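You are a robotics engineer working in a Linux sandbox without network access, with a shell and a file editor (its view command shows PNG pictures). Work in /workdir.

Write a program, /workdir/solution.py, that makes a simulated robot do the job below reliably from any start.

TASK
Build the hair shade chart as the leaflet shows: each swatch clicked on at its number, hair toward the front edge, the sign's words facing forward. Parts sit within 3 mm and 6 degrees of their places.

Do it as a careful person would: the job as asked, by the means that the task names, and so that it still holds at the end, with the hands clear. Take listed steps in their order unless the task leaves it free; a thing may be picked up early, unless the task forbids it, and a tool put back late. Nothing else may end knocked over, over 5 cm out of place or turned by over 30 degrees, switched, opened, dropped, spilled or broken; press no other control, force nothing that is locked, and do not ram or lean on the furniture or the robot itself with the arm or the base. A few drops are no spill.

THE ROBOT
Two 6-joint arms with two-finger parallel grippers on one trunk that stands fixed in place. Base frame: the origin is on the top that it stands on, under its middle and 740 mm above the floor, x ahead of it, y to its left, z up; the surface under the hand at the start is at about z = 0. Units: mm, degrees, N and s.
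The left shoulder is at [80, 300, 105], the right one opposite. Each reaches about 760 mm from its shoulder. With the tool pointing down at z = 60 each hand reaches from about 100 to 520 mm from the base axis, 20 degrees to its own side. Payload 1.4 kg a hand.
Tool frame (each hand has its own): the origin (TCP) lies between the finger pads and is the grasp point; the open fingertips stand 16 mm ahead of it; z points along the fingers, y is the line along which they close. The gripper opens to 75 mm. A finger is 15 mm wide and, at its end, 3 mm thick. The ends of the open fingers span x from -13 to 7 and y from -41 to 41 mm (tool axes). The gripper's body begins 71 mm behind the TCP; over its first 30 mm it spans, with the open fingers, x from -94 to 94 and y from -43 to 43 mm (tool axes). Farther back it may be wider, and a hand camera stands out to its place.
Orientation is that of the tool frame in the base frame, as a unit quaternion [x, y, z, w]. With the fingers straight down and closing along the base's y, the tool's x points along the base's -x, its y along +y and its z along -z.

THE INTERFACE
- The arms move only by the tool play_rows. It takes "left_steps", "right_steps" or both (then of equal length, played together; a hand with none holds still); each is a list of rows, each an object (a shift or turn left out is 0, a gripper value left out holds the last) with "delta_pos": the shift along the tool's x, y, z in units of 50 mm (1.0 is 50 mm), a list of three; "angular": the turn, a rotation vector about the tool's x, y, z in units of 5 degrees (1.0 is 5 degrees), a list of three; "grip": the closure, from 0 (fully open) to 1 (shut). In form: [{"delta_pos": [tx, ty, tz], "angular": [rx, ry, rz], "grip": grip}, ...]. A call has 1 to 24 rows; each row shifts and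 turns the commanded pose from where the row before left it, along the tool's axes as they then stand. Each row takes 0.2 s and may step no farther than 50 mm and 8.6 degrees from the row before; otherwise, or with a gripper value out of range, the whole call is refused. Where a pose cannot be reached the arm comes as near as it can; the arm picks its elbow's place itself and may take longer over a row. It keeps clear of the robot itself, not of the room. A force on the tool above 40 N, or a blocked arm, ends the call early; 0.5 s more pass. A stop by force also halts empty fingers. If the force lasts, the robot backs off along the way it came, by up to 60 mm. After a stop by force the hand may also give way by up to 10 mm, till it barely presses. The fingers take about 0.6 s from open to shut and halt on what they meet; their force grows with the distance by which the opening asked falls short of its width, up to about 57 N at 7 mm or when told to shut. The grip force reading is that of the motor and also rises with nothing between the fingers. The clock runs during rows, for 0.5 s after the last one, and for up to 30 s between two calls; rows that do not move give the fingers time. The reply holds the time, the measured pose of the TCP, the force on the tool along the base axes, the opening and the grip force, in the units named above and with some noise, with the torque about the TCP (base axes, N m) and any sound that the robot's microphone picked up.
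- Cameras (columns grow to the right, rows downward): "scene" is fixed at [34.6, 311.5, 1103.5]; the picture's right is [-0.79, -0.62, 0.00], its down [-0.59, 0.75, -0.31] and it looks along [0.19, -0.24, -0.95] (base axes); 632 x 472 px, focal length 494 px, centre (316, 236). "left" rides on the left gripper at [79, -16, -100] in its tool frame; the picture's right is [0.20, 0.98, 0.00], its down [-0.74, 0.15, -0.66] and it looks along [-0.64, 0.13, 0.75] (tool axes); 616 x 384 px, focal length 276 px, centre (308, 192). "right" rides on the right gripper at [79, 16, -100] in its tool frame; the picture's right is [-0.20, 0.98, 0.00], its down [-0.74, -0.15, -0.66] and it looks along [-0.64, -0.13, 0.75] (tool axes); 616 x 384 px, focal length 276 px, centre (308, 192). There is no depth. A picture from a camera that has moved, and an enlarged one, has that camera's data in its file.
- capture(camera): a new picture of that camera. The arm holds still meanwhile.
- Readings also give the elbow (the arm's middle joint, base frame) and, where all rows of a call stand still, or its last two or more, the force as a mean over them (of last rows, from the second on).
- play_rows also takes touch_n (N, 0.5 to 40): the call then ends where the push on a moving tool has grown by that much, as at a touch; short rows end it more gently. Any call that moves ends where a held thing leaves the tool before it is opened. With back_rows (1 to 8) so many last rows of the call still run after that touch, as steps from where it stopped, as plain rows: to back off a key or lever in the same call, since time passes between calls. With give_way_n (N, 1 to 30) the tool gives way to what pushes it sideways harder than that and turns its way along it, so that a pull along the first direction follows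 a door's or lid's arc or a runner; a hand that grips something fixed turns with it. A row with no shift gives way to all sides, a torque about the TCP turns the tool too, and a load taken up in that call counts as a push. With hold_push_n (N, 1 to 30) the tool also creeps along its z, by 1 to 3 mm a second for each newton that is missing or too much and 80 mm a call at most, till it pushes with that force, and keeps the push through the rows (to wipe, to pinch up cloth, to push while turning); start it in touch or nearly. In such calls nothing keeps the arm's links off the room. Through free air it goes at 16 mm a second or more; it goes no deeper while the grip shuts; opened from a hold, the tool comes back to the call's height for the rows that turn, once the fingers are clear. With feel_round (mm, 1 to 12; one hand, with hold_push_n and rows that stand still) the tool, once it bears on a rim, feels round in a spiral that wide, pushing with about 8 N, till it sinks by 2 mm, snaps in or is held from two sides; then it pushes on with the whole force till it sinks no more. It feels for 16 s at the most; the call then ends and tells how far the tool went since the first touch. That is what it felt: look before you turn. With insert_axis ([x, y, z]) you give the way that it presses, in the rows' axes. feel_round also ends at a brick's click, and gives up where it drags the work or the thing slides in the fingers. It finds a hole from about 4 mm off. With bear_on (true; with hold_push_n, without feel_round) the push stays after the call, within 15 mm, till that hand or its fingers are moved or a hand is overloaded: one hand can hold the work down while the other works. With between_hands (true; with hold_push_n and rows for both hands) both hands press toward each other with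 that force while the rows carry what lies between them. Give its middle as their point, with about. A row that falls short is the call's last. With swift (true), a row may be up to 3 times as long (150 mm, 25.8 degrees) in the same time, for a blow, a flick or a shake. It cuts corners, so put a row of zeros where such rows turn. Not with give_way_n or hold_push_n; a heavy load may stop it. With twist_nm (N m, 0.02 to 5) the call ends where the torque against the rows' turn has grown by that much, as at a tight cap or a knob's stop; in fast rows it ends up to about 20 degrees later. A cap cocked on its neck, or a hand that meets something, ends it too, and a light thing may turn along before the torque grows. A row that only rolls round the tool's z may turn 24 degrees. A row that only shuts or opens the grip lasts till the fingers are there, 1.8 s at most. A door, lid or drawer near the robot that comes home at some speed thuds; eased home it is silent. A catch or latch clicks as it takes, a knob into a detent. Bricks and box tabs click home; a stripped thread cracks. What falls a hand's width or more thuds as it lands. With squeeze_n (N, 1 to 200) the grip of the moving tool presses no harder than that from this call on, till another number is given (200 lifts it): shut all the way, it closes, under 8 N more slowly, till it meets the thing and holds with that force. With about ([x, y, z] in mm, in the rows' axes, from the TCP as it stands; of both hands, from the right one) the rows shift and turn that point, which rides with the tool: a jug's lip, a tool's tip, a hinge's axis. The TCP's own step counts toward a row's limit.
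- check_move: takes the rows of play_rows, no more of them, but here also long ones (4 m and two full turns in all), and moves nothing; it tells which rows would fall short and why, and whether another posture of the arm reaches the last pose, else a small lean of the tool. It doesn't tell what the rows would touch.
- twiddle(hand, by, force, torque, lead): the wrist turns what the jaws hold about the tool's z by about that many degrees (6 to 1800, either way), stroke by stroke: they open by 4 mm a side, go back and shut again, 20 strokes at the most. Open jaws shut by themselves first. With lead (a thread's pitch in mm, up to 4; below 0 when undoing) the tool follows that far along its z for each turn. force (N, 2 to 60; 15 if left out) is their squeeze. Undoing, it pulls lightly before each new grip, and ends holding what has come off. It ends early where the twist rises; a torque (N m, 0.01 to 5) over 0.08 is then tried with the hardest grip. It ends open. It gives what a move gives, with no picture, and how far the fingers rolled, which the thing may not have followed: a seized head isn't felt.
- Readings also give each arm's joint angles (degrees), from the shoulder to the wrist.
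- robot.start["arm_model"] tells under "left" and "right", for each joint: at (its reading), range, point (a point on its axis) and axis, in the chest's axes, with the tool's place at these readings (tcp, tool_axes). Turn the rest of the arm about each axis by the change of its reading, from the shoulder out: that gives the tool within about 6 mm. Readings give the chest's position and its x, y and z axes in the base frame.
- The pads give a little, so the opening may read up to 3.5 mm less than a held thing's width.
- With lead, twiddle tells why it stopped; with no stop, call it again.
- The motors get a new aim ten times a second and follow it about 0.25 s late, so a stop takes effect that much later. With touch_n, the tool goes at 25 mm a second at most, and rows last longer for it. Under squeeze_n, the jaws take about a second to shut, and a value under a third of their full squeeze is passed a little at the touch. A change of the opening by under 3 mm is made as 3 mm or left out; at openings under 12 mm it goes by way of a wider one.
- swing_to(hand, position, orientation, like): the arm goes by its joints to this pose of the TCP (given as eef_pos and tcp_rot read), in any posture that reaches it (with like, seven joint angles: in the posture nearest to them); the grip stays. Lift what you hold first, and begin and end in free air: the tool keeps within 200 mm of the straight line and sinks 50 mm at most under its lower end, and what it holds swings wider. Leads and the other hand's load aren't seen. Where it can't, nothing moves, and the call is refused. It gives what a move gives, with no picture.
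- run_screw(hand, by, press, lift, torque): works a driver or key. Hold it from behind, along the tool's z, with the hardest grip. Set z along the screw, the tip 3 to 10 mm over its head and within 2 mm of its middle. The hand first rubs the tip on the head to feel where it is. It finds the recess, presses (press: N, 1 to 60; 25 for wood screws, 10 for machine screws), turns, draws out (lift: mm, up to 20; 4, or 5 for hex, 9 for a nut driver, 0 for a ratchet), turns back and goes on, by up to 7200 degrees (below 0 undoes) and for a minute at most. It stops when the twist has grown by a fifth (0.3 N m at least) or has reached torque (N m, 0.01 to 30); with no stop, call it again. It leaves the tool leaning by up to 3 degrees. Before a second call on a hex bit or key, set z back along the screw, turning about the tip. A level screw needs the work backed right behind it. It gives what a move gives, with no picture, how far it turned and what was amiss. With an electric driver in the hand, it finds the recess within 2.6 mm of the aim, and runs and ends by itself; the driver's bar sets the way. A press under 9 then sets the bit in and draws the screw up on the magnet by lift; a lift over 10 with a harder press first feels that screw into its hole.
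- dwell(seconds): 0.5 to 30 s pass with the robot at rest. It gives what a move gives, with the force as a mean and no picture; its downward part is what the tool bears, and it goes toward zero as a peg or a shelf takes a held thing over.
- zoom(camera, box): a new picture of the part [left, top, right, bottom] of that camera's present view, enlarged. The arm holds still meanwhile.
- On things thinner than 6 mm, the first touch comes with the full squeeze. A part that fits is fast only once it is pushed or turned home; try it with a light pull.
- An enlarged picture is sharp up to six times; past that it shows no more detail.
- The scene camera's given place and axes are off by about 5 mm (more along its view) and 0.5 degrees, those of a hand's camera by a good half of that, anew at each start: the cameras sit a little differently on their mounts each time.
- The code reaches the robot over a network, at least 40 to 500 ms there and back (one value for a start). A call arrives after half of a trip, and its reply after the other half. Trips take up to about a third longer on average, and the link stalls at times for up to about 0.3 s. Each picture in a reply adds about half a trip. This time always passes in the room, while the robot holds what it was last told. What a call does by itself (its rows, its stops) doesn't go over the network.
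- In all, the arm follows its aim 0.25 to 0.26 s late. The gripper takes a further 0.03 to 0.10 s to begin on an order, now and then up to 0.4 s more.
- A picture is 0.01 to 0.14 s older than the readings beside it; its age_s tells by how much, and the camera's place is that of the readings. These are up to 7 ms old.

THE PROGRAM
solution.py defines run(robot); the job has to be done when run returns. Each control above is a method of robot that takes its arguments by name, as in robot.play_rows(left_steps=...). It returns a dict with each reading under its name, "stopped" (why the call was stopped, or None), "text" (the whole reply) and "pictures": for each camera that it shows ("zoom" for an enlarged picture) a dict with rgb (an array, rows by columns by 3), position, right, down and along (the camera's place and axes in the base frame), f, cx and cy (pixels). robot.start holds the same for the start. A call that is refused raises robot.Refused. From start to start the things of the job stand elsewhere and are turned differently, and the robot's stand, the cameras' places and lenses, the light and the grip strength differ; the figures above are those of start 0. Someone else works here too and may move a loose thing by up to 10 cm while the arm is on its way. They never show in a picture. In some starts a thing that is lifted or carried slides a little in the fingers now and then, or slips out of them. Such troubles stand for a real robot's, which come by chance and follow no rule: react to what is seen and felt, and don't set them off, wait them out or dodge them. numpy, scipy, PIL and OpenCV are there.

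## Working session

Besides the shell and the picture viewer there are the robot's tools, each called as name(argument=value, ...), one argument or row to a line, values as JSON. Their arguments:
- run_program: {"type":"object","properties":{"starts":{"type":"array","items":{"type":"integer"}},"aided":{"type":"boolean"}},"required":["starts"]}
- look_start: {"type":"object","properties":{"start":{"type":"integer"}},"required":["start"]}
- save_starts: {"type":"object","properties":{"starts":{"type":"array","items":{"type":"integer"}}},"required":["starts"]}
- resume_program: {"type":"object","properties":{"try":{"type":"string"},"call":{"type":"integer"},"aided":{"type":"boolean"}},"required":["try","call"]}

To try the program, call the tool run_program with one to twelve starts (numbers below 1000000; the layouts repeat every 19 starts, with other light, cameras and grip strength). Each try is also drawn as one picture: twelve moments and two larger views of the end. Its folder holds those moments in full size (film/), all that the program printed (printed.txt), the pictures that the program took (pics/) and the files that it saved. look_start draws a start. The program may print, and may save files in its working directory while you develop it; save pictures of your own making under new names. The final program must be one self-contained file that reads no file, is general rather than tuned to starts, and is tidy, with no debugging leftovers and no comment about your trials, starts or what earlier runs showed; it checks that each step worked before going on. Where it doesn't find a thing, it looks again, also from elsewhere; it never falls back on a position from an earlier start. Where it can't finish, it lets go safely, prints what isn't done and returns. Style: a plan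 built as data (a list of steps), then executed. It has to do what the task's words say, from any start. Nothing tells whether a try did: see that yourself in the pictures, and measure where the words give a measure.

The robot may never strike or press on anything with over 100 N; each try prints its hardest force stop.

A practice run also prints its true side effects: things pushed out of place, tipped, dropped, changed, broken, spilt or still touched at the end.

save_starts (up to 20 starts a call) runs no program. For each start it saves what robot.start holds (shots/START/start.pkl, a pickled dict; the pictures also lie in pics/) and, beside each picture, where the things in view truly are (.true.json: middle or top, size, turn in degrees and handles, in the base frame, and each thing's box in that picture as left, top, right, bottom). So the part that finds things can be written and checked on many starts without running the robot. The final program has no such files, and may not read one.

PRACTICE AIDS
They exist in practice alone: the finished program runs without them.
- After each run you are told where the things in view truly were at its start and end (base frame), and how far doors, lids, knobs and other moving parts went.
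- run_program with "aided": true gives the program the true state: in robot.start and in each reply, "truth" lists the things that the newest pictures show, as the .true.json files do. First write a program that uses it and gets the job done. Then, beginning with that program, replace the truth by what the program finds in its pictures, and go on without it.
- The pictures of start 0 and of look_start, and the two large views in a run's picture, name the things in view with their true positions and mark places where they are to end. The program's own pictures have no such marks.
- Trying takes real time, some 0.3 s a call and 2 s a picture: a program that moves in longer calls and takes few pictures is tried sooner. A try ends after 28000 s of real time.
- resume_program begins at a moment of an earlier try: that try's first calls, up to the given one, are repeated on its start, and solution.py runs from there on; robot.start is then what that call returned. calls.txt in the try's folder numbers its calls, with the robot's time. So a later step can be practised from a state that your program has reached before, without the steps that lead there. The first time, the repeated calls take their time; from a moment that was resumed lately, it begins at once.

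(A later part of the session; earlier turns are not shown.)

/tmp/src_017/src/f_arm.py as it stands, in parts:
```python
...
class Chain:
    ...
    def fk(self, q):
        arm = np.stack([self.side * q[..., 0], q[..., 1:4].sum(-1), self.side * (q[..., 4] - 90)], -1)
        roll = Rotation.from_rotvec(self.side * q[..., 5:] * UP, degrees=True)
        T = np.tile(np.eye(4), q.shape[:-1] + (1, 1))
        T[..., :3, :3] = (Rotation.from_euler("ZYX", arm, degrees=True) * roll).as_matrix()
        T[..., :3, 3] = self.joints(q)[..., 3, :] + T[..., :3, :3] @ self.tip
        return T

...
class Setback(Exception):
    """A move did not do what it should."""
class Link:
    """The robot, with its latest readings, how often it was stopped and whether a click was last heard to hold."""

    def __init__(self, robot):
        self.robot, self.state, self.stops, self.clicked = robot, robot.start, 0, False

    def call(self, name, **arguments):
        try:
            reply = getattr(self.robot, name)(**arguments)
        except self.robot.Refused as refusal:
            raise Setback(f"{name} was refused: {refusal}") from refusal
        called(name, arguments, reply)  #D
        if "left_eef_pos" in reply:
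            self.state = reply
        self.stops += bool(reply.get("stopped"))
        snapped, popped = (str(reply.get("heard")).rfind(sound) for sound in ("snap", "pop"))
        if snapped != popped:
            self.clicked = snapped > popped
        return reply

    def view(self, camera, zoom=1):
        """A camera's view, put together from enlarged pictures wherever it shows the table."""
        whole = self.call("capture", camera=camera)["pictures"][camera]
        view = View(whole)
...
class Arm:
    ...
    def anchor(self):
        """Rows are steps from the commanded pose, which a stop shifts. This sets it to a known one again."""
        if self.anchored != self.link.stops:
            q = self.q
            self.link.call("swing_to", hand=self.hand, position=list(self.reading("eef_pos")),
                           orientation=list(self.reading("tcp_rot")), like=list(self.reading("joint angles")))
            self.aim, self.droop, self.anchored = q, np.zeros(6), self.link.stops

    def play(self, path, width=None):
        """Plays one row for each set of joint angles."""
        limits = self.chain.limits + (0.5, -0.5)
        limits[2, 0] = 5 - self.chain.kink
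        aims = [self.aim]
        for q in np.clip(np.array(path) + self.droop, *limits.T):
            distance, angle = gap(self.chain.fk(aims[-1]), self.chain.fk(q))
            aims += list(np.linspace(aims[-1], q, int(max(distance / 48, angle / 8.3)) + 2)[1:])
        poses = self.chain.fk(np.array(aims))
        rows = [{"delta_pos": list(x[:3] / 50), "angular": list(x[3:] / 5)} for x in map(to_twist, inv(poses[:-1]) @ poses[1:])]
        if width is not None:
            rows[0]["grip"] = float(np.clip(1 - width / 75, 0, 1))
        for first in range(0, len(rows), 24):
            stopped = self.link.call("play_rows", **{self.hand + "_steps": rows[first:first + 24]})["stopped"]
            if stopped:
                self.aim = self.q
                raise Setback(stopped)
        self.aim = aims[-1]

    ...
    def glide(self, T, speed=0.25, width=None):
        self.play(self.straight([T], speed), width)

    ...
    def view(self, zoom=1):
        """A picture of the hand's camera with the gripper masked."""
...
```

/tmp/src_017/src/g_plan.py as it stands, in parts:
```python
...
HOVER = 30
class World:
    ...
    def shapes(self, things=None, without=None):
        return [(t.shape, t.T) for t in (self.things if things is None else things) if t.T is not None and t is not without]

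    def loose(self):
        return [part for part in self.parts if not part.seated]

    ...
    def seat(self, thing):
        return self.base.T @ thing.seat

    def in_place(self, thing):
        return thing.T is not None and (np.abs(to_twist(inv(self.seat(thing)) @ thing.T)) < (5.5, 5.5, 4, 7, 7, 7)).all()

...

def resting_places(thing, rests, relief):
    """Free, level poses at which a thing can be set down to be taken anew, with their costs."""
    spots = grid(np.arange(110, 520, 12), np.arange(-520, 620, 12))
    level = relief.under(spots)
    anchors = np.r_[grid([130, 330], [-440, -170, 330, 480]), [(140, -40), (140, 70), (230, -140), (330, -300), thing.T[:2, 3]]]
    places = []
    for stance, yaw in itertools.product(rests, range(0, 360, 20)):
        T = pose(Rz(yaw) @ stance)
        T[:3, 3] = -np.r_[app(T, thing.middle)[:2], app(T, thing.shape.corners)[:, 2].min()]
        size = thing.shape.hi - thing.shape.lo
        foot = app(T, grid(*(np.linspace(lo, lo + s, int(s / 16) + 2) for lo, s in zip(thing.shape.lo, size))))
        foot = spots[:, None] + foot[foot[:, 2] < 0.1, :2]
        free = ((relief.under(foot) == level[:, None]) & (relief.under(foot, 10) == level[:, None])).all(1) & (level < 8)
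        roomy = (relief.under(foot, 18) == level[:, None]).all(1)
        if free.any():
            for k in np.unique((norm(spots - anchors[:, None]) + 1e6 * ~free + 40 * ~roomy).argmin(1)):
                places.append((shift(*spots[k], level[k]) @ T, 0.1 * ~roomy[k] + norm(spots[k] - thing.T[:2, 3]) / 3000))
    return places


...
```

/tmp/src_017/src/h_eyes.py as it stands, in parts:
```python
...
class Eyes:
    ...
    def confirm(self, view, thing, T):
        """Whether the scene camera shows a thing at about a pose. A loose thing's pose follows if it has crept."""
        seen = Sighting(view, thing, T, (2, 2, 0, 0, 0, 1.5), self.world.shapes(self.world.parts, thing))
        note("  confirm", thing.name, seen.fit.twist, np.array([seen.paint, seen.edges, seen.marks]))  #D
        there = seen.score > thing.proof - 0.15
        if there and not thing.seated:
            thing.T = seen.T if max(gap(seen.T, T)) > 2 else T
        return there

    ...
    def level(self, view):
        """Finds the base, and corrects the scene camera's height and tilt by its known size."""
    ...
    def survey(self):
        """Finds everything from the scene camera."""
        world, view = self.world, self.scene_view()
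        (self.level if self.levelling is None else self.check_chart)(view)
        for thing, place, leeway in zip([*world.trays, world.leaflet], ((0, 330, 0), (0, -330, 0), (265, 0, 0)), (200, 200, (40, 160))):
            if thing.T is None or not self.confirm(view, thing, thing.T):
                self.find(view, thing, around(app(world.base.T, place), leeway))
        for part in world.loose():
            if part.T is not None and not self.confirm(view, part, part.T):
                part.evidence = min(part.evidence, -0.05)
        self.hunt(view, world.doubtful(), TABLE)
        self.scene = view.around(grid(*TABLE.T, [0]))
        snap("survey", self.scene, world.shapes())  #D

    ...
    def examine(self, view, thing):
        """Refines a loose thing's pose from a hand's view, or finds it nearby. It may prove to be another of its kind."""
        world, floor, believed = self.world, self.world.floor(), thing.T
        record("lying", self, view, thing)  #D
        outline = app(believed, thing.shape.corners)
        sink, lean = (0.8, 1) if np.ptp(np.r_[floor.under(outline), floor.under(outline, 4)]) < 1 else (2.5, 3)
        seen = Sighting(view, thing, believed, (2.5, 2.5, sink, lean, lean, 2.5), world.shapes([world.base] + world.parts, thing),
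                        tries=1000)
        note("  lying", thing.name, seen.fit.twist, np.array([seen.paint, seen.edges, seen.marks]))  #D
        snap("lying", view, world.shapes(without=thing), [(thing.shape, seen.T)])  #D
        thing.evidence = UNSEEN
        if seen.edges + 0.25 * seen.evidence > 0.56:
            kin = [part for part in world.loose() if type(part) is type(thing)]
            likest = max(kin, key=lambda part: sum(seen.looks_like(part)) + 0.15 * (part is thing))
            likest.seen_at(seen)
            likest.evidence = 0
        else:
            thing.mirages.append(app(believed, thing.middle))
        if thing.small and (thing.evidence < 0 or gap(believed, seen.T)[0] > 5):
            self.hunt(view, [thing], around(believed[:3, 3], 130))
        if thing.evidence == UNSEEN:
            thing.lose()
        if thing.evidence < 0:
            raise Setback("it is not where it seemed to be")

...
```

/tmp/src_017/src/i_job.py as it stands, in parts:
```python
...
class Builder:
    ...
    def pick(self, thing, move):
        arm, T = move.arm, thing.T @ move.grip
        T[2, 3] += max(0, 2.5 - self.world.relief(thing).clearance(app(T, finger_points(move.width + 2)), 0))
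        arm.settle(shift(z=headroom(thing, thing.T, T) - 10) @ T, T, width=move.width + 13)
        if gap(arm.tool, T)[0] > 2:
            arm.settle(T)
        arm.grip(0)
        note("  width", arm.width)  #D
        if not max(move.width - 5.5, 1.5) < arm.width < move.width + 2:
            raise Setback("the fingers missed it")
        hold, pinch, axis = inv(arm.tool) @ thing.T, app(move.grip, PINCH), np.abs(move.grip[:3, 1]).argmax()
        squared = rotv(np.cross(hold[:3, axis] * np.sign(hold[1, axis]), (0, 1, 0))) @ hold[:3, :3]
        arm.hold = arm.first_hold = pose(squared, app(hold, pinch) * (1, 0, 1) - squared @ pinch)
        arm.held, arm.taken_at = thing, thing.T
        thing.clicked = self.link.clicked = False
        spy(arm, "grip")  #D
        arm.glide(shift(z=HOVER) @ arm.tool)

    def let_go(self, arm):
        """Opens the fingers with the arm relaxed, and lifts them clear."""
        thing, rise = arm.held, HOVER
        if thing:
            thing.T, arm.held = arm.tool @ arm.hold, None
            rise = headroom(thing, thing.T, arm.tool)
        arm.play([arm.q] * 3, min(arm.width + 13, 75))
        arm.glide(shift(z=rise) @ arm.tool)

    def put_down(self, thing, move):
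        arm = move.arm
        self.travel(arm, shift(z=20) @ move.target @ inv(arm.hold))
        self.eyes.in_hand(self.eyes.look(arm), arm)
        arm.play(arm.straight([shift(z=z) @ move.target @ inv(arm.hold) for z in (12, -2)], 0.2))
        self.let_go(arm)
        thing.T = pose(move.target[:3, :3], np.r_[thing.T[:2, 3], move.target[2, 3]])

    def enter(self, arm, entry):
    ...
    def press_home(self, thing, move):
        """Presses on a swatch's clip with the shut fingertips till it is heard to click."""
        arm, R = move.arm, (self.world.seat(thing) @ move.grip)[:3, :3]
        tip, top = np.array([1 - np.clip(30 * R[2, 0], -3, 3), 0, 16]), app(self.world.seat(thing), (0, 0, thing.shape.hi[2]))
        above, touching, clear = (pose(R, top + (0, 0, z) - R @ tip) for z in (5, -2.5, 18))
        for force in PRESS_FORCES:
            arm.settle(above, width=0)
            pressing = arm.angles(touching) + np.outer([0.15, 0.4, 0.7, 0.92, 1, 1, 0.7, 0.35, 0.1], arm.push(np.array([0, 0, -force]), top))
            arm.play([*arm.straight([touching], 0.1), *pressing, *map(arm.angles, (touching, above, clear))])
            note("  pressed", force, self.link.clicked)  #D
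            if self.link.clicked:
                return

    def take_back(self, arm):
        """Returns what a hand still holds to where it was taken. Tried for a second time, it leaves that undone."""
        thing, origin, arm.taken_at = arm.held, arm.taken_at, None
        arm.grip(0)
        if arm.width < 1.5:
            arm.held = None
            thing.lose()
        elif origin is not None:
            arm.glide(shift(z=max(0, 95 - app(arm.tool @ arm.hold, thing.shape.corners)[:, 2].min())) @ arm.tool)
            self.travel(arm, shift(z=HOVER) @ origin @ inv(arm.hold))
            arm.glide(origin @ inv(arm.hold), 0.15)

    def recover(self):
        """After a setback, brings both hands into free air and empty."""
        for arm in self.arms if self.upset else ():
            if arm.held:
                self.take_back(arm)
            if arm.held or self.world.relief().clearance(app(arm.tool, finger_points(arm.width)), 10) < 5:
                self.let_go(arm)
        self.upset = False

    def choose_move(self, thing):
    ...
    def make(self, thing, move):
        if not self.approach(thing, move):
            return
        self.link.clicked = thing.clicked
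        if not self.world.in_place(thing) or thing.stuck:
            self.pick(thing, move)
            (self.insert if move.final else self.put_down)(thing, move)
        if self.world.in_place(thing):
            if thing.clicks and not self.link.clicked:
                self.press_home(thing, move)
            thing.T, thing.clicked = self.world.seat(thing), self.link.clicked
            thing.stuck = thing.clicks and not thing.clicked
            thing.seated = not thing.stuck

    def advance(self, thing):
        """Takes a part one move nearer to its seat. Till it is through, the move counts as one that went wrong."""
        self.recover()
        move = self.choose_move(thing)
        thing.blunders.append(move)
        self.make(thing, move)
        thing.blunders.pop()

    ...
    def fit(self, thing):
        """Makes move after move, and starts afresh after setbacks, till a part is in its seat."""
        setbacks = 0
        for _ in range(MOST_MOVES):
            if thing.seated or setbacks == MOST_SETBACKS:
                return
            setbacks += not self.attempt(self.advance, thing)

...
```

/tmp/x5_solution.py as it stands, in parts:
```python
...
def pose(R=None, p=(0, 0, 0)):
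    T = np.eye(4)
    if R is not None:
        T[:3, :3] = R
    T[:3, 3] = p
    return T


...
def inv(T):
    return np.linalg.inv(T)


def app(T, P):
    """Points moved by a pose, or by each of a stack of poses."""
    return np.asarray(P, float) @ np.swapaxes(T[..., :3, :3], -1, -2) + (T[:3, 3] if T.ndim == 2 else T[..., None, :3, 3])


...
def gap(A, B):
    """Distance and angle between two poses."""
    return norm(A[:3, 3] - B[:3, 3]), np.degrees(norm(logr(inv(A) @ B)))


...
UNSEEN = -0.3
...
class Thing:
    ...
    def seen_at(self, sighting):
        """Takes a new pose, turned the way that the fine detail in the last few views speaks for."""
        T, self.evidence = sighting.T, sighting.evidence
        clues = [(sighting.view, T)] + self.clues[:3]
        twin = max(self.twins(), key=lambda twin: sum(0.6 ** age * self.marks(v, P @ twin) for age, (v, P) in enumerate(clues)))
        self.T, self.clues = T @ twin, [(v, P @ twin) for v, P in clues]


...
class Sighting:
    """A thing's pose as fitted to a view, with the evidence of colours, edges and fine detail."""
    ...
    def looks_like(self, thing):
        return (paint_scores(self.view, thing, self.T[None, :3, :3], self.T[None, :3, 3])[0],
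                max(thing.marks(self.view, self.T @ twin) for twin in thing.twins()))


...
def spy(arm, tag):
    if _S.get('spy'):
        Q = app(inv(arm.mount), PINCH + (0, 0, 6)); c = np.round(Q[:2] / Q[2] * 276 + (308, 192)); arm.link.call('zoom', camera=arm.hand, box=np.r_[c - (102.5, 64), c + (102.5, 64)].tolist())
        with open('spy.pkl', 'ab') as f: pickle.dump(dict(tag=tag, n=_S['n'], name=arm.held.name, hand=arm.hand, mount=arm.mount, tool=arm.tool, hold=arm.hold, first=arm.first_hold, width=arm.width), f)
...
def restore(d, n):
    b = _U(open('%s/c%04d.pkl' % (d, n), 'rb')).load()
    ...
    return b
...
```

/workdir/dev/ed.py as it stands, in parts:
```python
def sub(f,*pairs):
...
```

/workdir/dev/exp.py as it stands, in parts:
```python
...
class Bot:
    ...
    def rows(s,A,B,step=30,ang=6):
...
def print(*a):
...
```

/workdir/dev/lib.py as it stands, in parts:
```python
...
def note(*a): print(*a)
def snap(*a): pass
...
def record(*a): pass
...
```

```bash
cd /workdir/dev && cat ed.py && cat > /tmp/e.py <<'E'
exec(open('/workdir/dev/ed.py').read())
sub('f_arm.py',
'''    """The robot, with its latest readings, how often it was stopped and whether a click was last heard to hold."""

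    def __init__(self, robot):
        self.robot, self.state, self.stops, self.clicked = robot, robot.start, 0, False
''','''    """The robot, with its latest readings and how often it was stopped. Clicks are put down to the part being worked on."""

    def __init__(self, robot):
        self.robot, self.state, self.stops, self.work = robot, robot.start, 0, None
''',
'''        self.stops += bool(reply.get("stopped"))
        snapped, popped = (str(reply.get("heard")).rfind(sound) for sound in ("snap", "pop"))
        if snapped != popped:
            self.clicked = snapped > popped
        return reply
''','''        snapped, popped = (str(reply.get("heard")).rfind(sound) for sound in ("snap", "pop"))
        if self.work and snapped != popped:
            self.work.clicked = snapped > popped
        if reply.get("stopped") or "out of reach" in reply["text"]:
            self.stops += 1
            raise Setback(reply.get("stopped") or "the arm fell short")
        return reply
''',
'''        if self.anchored != self.link.stops:
''','''        if self.anchored != self.link.stops or gap(self.chain.fk(self.aim), self.read_pose)[0] > 15:
''',
'''        for first in range(0, len(rows), 24):
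            stopped = self.link.call("play_rows", **{self.hand + "_steps": rows[first:first + 24]})["stopped"]
            if stopped:
                self.aim = self.q
                raise Setback(stopped)
''','''        for first in range(0, len(rows), 24):
            self.link.call("play_rows", **{self.hand + "_steps": rows[first:first + 24]})
''')
sub('i_job.py',
'max(0, 2.5 - self.world','max(0, 3.2 - self.world',
'''        thing.clicked = self.link.clicked = False
        spy(arm, "grip")  #D
''','''        thing.clicked = False
        record("grip", self.eyes, arm.view(), thing, arm)  #D
        spy(arm, "grip")  #D
''',
'''    def let_go(self, arm):
        """Opens the fingers with the arm relaxed, and lifts them clear."""
        thing, rise = arm.held, HOVER
        if thing:
            thing.T, arm.held = arm.tool @ arm.hold, None
''','''    def let_go(self, arm, rest=None):
        """Opens the fingers with the arm relaxed, and lifts them clear. The part comes to lie as high and level as its rest."""
        thing, rise = arm.held, HOVER
        if thing:
            thing.T, arm.held = arm.tool @ arm.hold, None
            if rest is not None:
                thing.T = pose(rest[:3, :3], np.r_[thing.T[:2, 3], rest[2, 3]])
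''',
'''        self.let_go(arm)
        thing.T = pose(move.target[:3, :3], np.r_[thing.T[:2, 3], move.target[2, 3]])
''','''        self.let_go(arm, move.target)
''',
'''force, self.link.clicked)  #D
            if self.link.clicked:''','''force, thing.clicked)  #D
            if thing.clicked:''',
'''            arm.glide(origin @ inv(arm.hold), 0.15)
''','''            arm.glide(origin @ inv(arm.hold), 0.15)
            self.let_go(arm, origin)
''',
'''        for arm in self.arms if self.upset else ():
''','''        for arm in self.arms if self.upset else ():
            arm.anchor()
''',
'''        self.link.clicked = thing.clicked
        if not self.world.in_place(thing) or thing.stuck:''','''        if not self.world.in_place(thing) or thing.stuck and not thing.clicked:''',
'''            if thing.clicks and not self.link.clicked:''','''            if thing.clicks and not thing.clicked:''',
'''            thing.T, thing.clicked = self.world.seat(thing), self.link.clicked
            thing.stuck = thing.clicks and not thing.clicked
''','''            thing.T, thing.stuck = self.world.seat(thing), thing.clicks and not thing.clicked
''',
'''        self.recover()
        move = self.choose_move(thing)
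''','''        self.recover()
        move, self.link.work = self.choose_move(thing), thing
''')
sub('g_plan.py',
'''def resting_places(thing, rests, relief):
''','''def resting_places(thing, rests, relief, middle):
''',
'''    """Free, level poses at which a thing can be set down to be taken anew, with their costs."""''',
'''    """Free, level poses, well within the table's ends, at which a thing can be set down to be taken anew, with their costs."""''',
'''        roomy = (''','''        free &= (np.abs(foot[..., 1] - middle[1]) < 510).all(1)
        roomy = (''',
'''0.1 * ~roomy[k] + norm''','''0.1 * ~roomy[k] + 0.1 * (level[k] == 0) + norm''',
'resting_places(thing, rests, relief)\n        fees','resting_places(thing, rests, relief, world.base.T[:3, 3])\n        fees')
sub('h_eyes.py',
'''        there = seen.score > thing.proof - 0.15
''','''        there = seen.score > (thing.proof_seated if thing.seated else thing.proof - 0.15)
''',
'''            if part.T is not None and not self.confirm(view, part, part.T):''',
'''            if part.T is not None and not world.in_place(part) and not self.confirm(view, part, part.T):''',
('''        seen = Sighting(view, thing, believed, (2.5''','''        if thing.small and (thing.evidence < 0'''),
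'''        sigma, others = np.array([2.5, 2.5, sink, lean, lean, 2.5]), world.shapes([world.base] + world.parts, thing)
        thing.evidence = UNSEEN
        for widen, sharp in ((1, 0.56), (2.2, 0.7)):
            seen = Sighting(view, thing, believed, widen * sigma, others, tries=int(1000 * widen))
            note("  lying", thing.name, seen.fit.twist, np.array([seen.paint, seen.edges, seen.marks]))  #D
            if seen.edges + 0.25 * seen.evidence > sharp:
                kin = [part for part in world.loose() if type(part) is type(thing)]
                likest = max(kin, key=lambda part: sum(seen.looks_like(part)) + 0.15 * (part is thing))
                likest.seen_at(seen)
                likest.evidence = 0
                break
        else:
            thing.mirages.append(app(believed, thing.middle))
        snap("lying", view, world.shapes(without=thing), [(thing.shape, seen.T)])  #D
''')
E
python /tmp/e.py; grep -n "if thing.small and" -B3 -A3 ../src/h_eyes.py; ls ../v | head -60 | tr '\n' ' '; sed -n 60,120p lib.py
```

```text
def sub(f,*pairs):
    p='/workdir/'+(f if '/' in f else 'src/'+f+'.py'); s=open(p).read()
    for a,b in zip(pairs[::2],pairs[1::2]):
        if isinstance(a,tuple):
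            assert s.count(a[0])==1,(s.count(a[0]),a[0]); i=s.index(a[0]); j=s.index(a[1],i) if a[1] else len(s); s=s[:i]+b+s[j:]
        else:
            assert s.count(a)==1,(s.count(a),a); s=s.replace(a,b)
    open(p,'w').write(s)
177-            likest.evidence = 0
178-        else:
179-            thing.mirages.append(app(believed, thing.middle))
180:        if thing.small and (thing.evidence < 0 or gap(believed, seen.T)[0] > 5):
181-            self.hunt(view, [thing], around(believed[:3, 3], 130))
182-        if thing.evidence == UNSEEN:
183-            thing.lose()
a.png b.png c.png g0.png g1.png g2.png g3.png g4.png lv110011.pkl lv19.pkl lv2.pkl lv20.pkl lv21.pkl lv23.pkl lv24.pkl lv25.pkl lv26.pkl lv27.pkl lv33.pkl lv36.pkl lv37.pkl lv48.pkl lv550055.pkl lv6006.pkl lv69.pkl lv8008.pkl sv_110011.txt sv_19.txt sv_2.txt sv_20.txt sv_21.txt sv_23.txt sv_24.txt sv_25.txt sv_26.txt sv_27.txt sv_33.txt sv_330033.txt sv_36.txt sv_37.txt sv_48.txt sv_550055.txt sv_6006.txt sv_69.txt sv_8008.txt w110011 w19 w2 w20 w21 w23 w24 w25 w26 w27 w33 w330033 w36 w37 w48         try: out.append(pickle.load(f))
        except EOFError: return out
def pictures(d):
    fs=sorted([f for f in glob.glob(d+'/pics/*.png') if not os.path.basename(f).startswith('000_')],key=lambda f:int(os.path.basename(f).split('_')[0]))
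    out=[];last=None
    for n,name,kw,e in calls(d):
        if 'left_eef_pos' in e: last=e
        if name in('capture','zoom') and len(out)<len(fs): out.append((n,kw['camera'],last,fs[len(out)]))
    return out
def rundir(r,s): return '/workdir/runs/%03d_start%d'%(r,s)
class Replay:
    """Gives the recorded pictures in their order; a move sets the readings to those of the next picture."""
    class Refused(Exception): pass
    def __init__(s,d,start,after=0):
        s.pics=[p for p in pictures(d) if p[0]>after]; s.start=pickle.load(open(f'/workdir/shots/{start}/start.pkl','rb')); s.n=0; s.moved=True
    def __getattr__(s,name):
        def f(**kw):
            if name not in('capture','zoom'): s.moved=True; return s.pics[0][2] if s.pics else s.e
            if name=='capture' and not s.moved: return dict(pictures={kw['camera']:loadpic(s.file)})
            s.moved=False
            if name=='zoom' and not (s.pics and 'zoom' in s.pics[0][3]): return dict(pictures={'zoom':loadpic(s.file)})
            s.n,c,s.e,file=s.pics.pop(0); s.file=file; assert c==kw['camera'],(s.n,c,kw)
            return dict(pictures={'zoom' if name=='zoom' else c:loadpic(file)})
        return f
SURVEYS=[(16,s) for s in (20,330033,110011,23,550055,69,48,6006,8008,37,33,36)]+[(12,s) for s in (27,19,21,24,25,26)]+[(10,2)]
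def alltruth(s):
    T={}
    for k in os.listdir('/workdir/shots'):
        if int(k)%19==s%19:
            for cam in ['scene','left','right']:
                for t in json.load(open(f'/workdir/shots/{k}/pics/000_{cam}.true.json'))['things']: T[(t['name'],tuple(np.round(np.array(t['centre'])/4)))]=t
    return list(T.values())
def errors(w,s):
    """rigid offset of the world from the truth, and each thing's remaining error"""
    tr=alltruth(s); ts=[t for t in [w.base]+w.parts if t.T is not None]
    C=np.array([app(t.T,(t.shape.lo+t.shape.hi)/2 if not isinstance(t,Swatch) else (-19.3,0,8.5)) for t in ts]); key=lambda t:type(t).__name__.lower() if not isinstance(t,Sign) else 'chart sign'
    cand=[np.array([x['centre'] for x in tr if key(t) in x['name']]) for t in ts]
    M=shift(*(cand[0][0]-C[0])[:2])
    for _ in range(3):
        D=np.array([c[norm(c-p).argmin()] for c,p in zip(cand,app(M,C))]); ok=norm(D-app(M,C))<25
        a,b=C[ok]-C[ok].mean(0),D[ok]-D[ok].mean(0); R=Rz(np.degrees(np.angle(((b[:,0]+1j*b[:,1])*(a[:,0]-1j*a[:,1])).sum())))
        M=pose(R,(D[ok].mean(0)-R@C[ok].mean(0))*(1,1,0))
    w.M=M; return np.r_[(C[0]-app(M,C[0]))[:2],-yaw_of(M)],{t.name:e for t,e in zip(ts,app(M,C)-D)}
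def sights(r,s,kind=None,name=''):
    f=open(rundir(r,s)+'/sights.pkl','rb'); out=[]
    while True:
        try: x=pickle.load(f); out+=x if isinstance(x,list) else [x]
        except EOFError: break
    P={n:f for n,c,e,f in pictures(rundir(r,s))}
    for x in out: x['pic']=P[x['n']]; x['id']=(r,s,x['n'])
    return [x for x in out if kind in (None,x['kind']) and name in x['name']]
def sview(x):
    v=View(loadpic(x['pic'])); v.T=x['VT']; v.covered=cv2.imdecode(x['covered'],0); return v
def sworld(x):
    w=World(make_parts())
    for t in w.things: t.T,t.seated=x['world'][t.name]
    return w,[t for t in w.things if t.name==x['name']][0]Traceback (most recent call last):
  File "/tmp/e.py", line 2, in <module>
    sub('f_arm.py',
    ~~~^^^^^^^^^^^^
    '''    """The robot, with its latest readings, how often it was stopped and whether a click was last heard to hold."""
    ^^^^^^^^^^^^^^^^^^^^^^^^^^^^^^^^^^^^^^^^^^^^^^^^^^^^^^^^^^^^^^^^^^^^^^^^^^^^^^^^^^^^^^^^^^^^^^^^^^^^^^^^^^^^^^^^^^^^^^
    ...<30 lines>...
                self.link.call("play_rows", **{self.hand + "_steps": rows[first:first + 24]})
                ^^^^^^^^^^^^^^^^^^^^^^^^^^^^^^^^^^^^^^^^^^^^^^^^^^^^^^^^^^^^^^^^^^^^^^^^^^^^^
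    ''')
    ^^^^
  File "<string>", line 2, in sub
FileNotFoundError: [Errno 2] No such file or directory: '/workdir/src/f_arm.py.py'
```

```bash
cd /workdir/dev && sed -i "s/sub('\([a-z_]*\)\.py'/sub('\1'/" /tmp/e.py && python /tmp/e.py && python - <<'E'
exec(open('lib.py').read())
def note(*a): pass
for d in sorted(glob.glob('/workdir/v/w*'))+sorted(glob.glob('/workdir/runs/017*')):
    try:
        n=sorted(glob.glob(d+'/c*.pkl'))[0][-8:-4]; b=restore(d,int(n))
    except Exception as e: print(d,e); continue
    w=b.world; out=[]
    for t in w.parts:
        if isinstance(t,(Post,Sign)):
            s=Sighting(b.eyes.scene,t,w.seat(t),(2,2,0,0,0,1.5),w.shapes(w.parts,t)); out.append('%.2f %.2f %.2f = %.2f'%(s.paint,s.edges,s.marks,s.score))
    print(d[-12:],out)
E
```

```text
ir/v/w110011 ['0.00 0.33 0.00 = 0.33', '0.00 0.31 0.35 = 0.48', '0.18 0.32 -0.32 = 0.35']
orkdir/v/w19 ['0.00 0.33 0.00 = 0.33', '0.00 0.23 0.00 = 0.23', '0.05 0.27 -0.33 = 0.16']
workdir/v/w2 ['0.00 0.20 0.00 = 0.20', '0.00 0.21 0.00 = 0.21', '0.16 0.35 -0.58 = 0.22']
orkdir/v/w20 ['0.01 0.18 0.00 = 0.19', '0.00 0.19 0.00 = 0.20', '0.24 0.25 -0.18 = 0.40']
orkdir/v/w21 ['0.00 0.40 0.00 = 0.40', '0.00 0.24 0.00 = 0.24', '0.05 0.28 -0.37 = 0.15']
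orkdir/v/w23 ['0.01 0.19 0.00 = 0.20', '0.00 0.19 0.00 = 0.19', '0.15 0.35 -0.36 = 0.32']
orkdir/v/w24 ['0.00 0.42 0.00 = 0.42', '0.00 0.27 0.00 = 0.27', '0.06 0.29 -0.39 = 0.15']
orkdir/v/w25 ['0.00 0.44 0.00 = 0.44', '0.00 0.25 0.00 = 0.25', '0.06 0.29 -0.38 = 0.15']
orkdir/v/w26 ['0.00 0.54 0.35 = 0.72', '0.00 0.36 0.00 = 0.36', '0.13 0.43 -0.12 = 0.49']
orkdir/v/w27 ['0.00 0.27 0.00 = 0.27', '0.00 0.22 0.00 = 0.22', '0.14 0.34 -0.11 = 0.42']
orkdir/v/w33 ['0.00 0.44 0.00 = 0.44', '0.00 0.33 0.00 = 0.33', '0.05 0.23 -0.46 = 0.05']
ir/v/w330033 ['0.25 0.00 -0.00 = 0.25', '0.03 0.32 0.28 = 0.48', '0.22 0.47 -0.22 = 0.58']
orkdir/v/w36 ['0.00 0.48 0.00 = 0.48', '0.00 0.31 0.00 = 0.31', '0.05 0.31 -0.41 = 0.16']
orkdir/v/w37 ['0.00 0.29 0.00 = 0.29', '0.00 0.22 0.00 = 0.22', '0.13 0.32 -0.54 = 0.18']
orkdir/v/w48 ['0.00 0.44 0.00 = 0.44', '0.00 0.36 0.00 = 0.36', '0.09 0.40 -0.55 = 0.22']
ir/v/w550055 ['0.00 0.22 -0.00 = 0.22', '0.00 0.23 -0.00 = 0.23', '0.15 0.38 -0.31 = 0.37']
kdir/v/w6006 ['0.00 0.25 0.00 = 0.25', '0.00 0.46 0.00 = 0.46', '0.05 0.28 -0.37 = 0.15']
orkdir/v/w69 ['0.00 0.21 0.00 = 0.22', '0.00 0.24 0.00 = 0.24', '0.13 0.35 -0.46 = 0.25']
kdir/v/w8008 ['0.00 0.38 0.00 = 0.38', '0.00 0.43 0.00 = 0.43', '0.10 0.42 -0.53 = 0.25']
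/017_start32 ['0.00 0.39 0.00 = 0.39', '0.00 0.25 0.00 = 0.25', '0.06 0.29 -0.34 = 0.17']
/017_start39 ['0.00 0.41 0.00 = 0.41', '0.00 0.29 0.00 = 0.29', '0.14 0.41 -0.56 = 0.26']
/017_start40 ['0.00 0.37 0.00 = 0.37', '0.00 0.28 0.00 = 0.28', '0.05 0.29 -0.38 = 0.15']
/017_start44 ['0.00 0.38 0.00 = 0.38', '0.00 0.32 0.00 = 0.32', '0.12 0.41 -0.44 = 0.32']
/017_start47 ['0.00 0.56 0.00 = 0.56', '0.00 0.40 0.00 = 0.40', '0.09 0.43 -0.52 = 0.26']
```

```bash
cd /workdir && ls && wc -l src/*.py dev/*.py && cat mk.sh && grep -n "proof_seated" src/*.py
```

```text
__pycache__
dev
keep
mk.sh
mont.py
pics
runs
shots
solution.py
src
start0
v
   110 src/a_geom.py
    95 src/b_shapes.py
   279 src/c_view.py
   240 src/d_parts.py
   168 src/e_find.py
   301 src/f_arm.py
   161 src/g_plan.py
   206 src/h_eyes.py
   283 src/i_job.py
    14 dev/a.py
    19 dev/calib.py
    15 dev/cmd.py
    13 dev/downs.py
    15 dev/e1.py
    33 dev/e2.py
    32 dev/e3.py
    15 dev/e4.py
     8 dev/ed.py
     8 dev/ex1.py
    18 dev/ex2.py
     9 dev/ex3.py
    18 dev/ex4.py
     9 dev/ex5.py
    44 dev/exp.py
    19 dev/f1.py
    16 dev/ih.py
    24 dev/j1.py
    17 dev/j2.py
    47 dev/kin.py
     8 dev/lf.py
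    11 dev/lf2.py
   116 dev/lib.py
    20 dev/lv.py
    22 dev/mc.py
    18 dev/mkprints.py
    15 dev/p1.py
    17 dev/p2.py
    21 dev/p3.py
    17 dev/pl.py
     8 dev/po.py
    18 dev/r1.py
    26 dev/reach.py
    22 dev/rep.py
    10 dev/rf.py
    19 dev/sv.py
    14 dev/t1.py
    27 dev/t10.py
    24 dev/t11.py
    25 dev/t12.py
    11 dev/t13.py
    12 dev/t14.py
    14 dev/t2.py
    11 dev/t3.py
    15 dev/t4.py
    18 dev/t5.py
    14 dev/t6.py
    11 dev/t7.py
    22 dev/t8.py
    19 dev/t9.py
    10 dev/top.py
    29 dev/vu.py
    16 dev/why.py
    49 dev/wrap.py
     5 dev/x1.py
    33 dev/x2.py
     9 dev/x3.py
     6 dev/x4.py
    20 dev/x5.py
  3018 total
#!/bin/bash
# dev build: mk.sh tail.py
cd /workdir; cat src/*.py dev/wrap.py dev/$1 > solution.py; python -m py_compile solution.py
src/h_eyes.py:58:        there = seen.score > (thing.proof_seated if thing.seated else thing.proof - 0.15)
```

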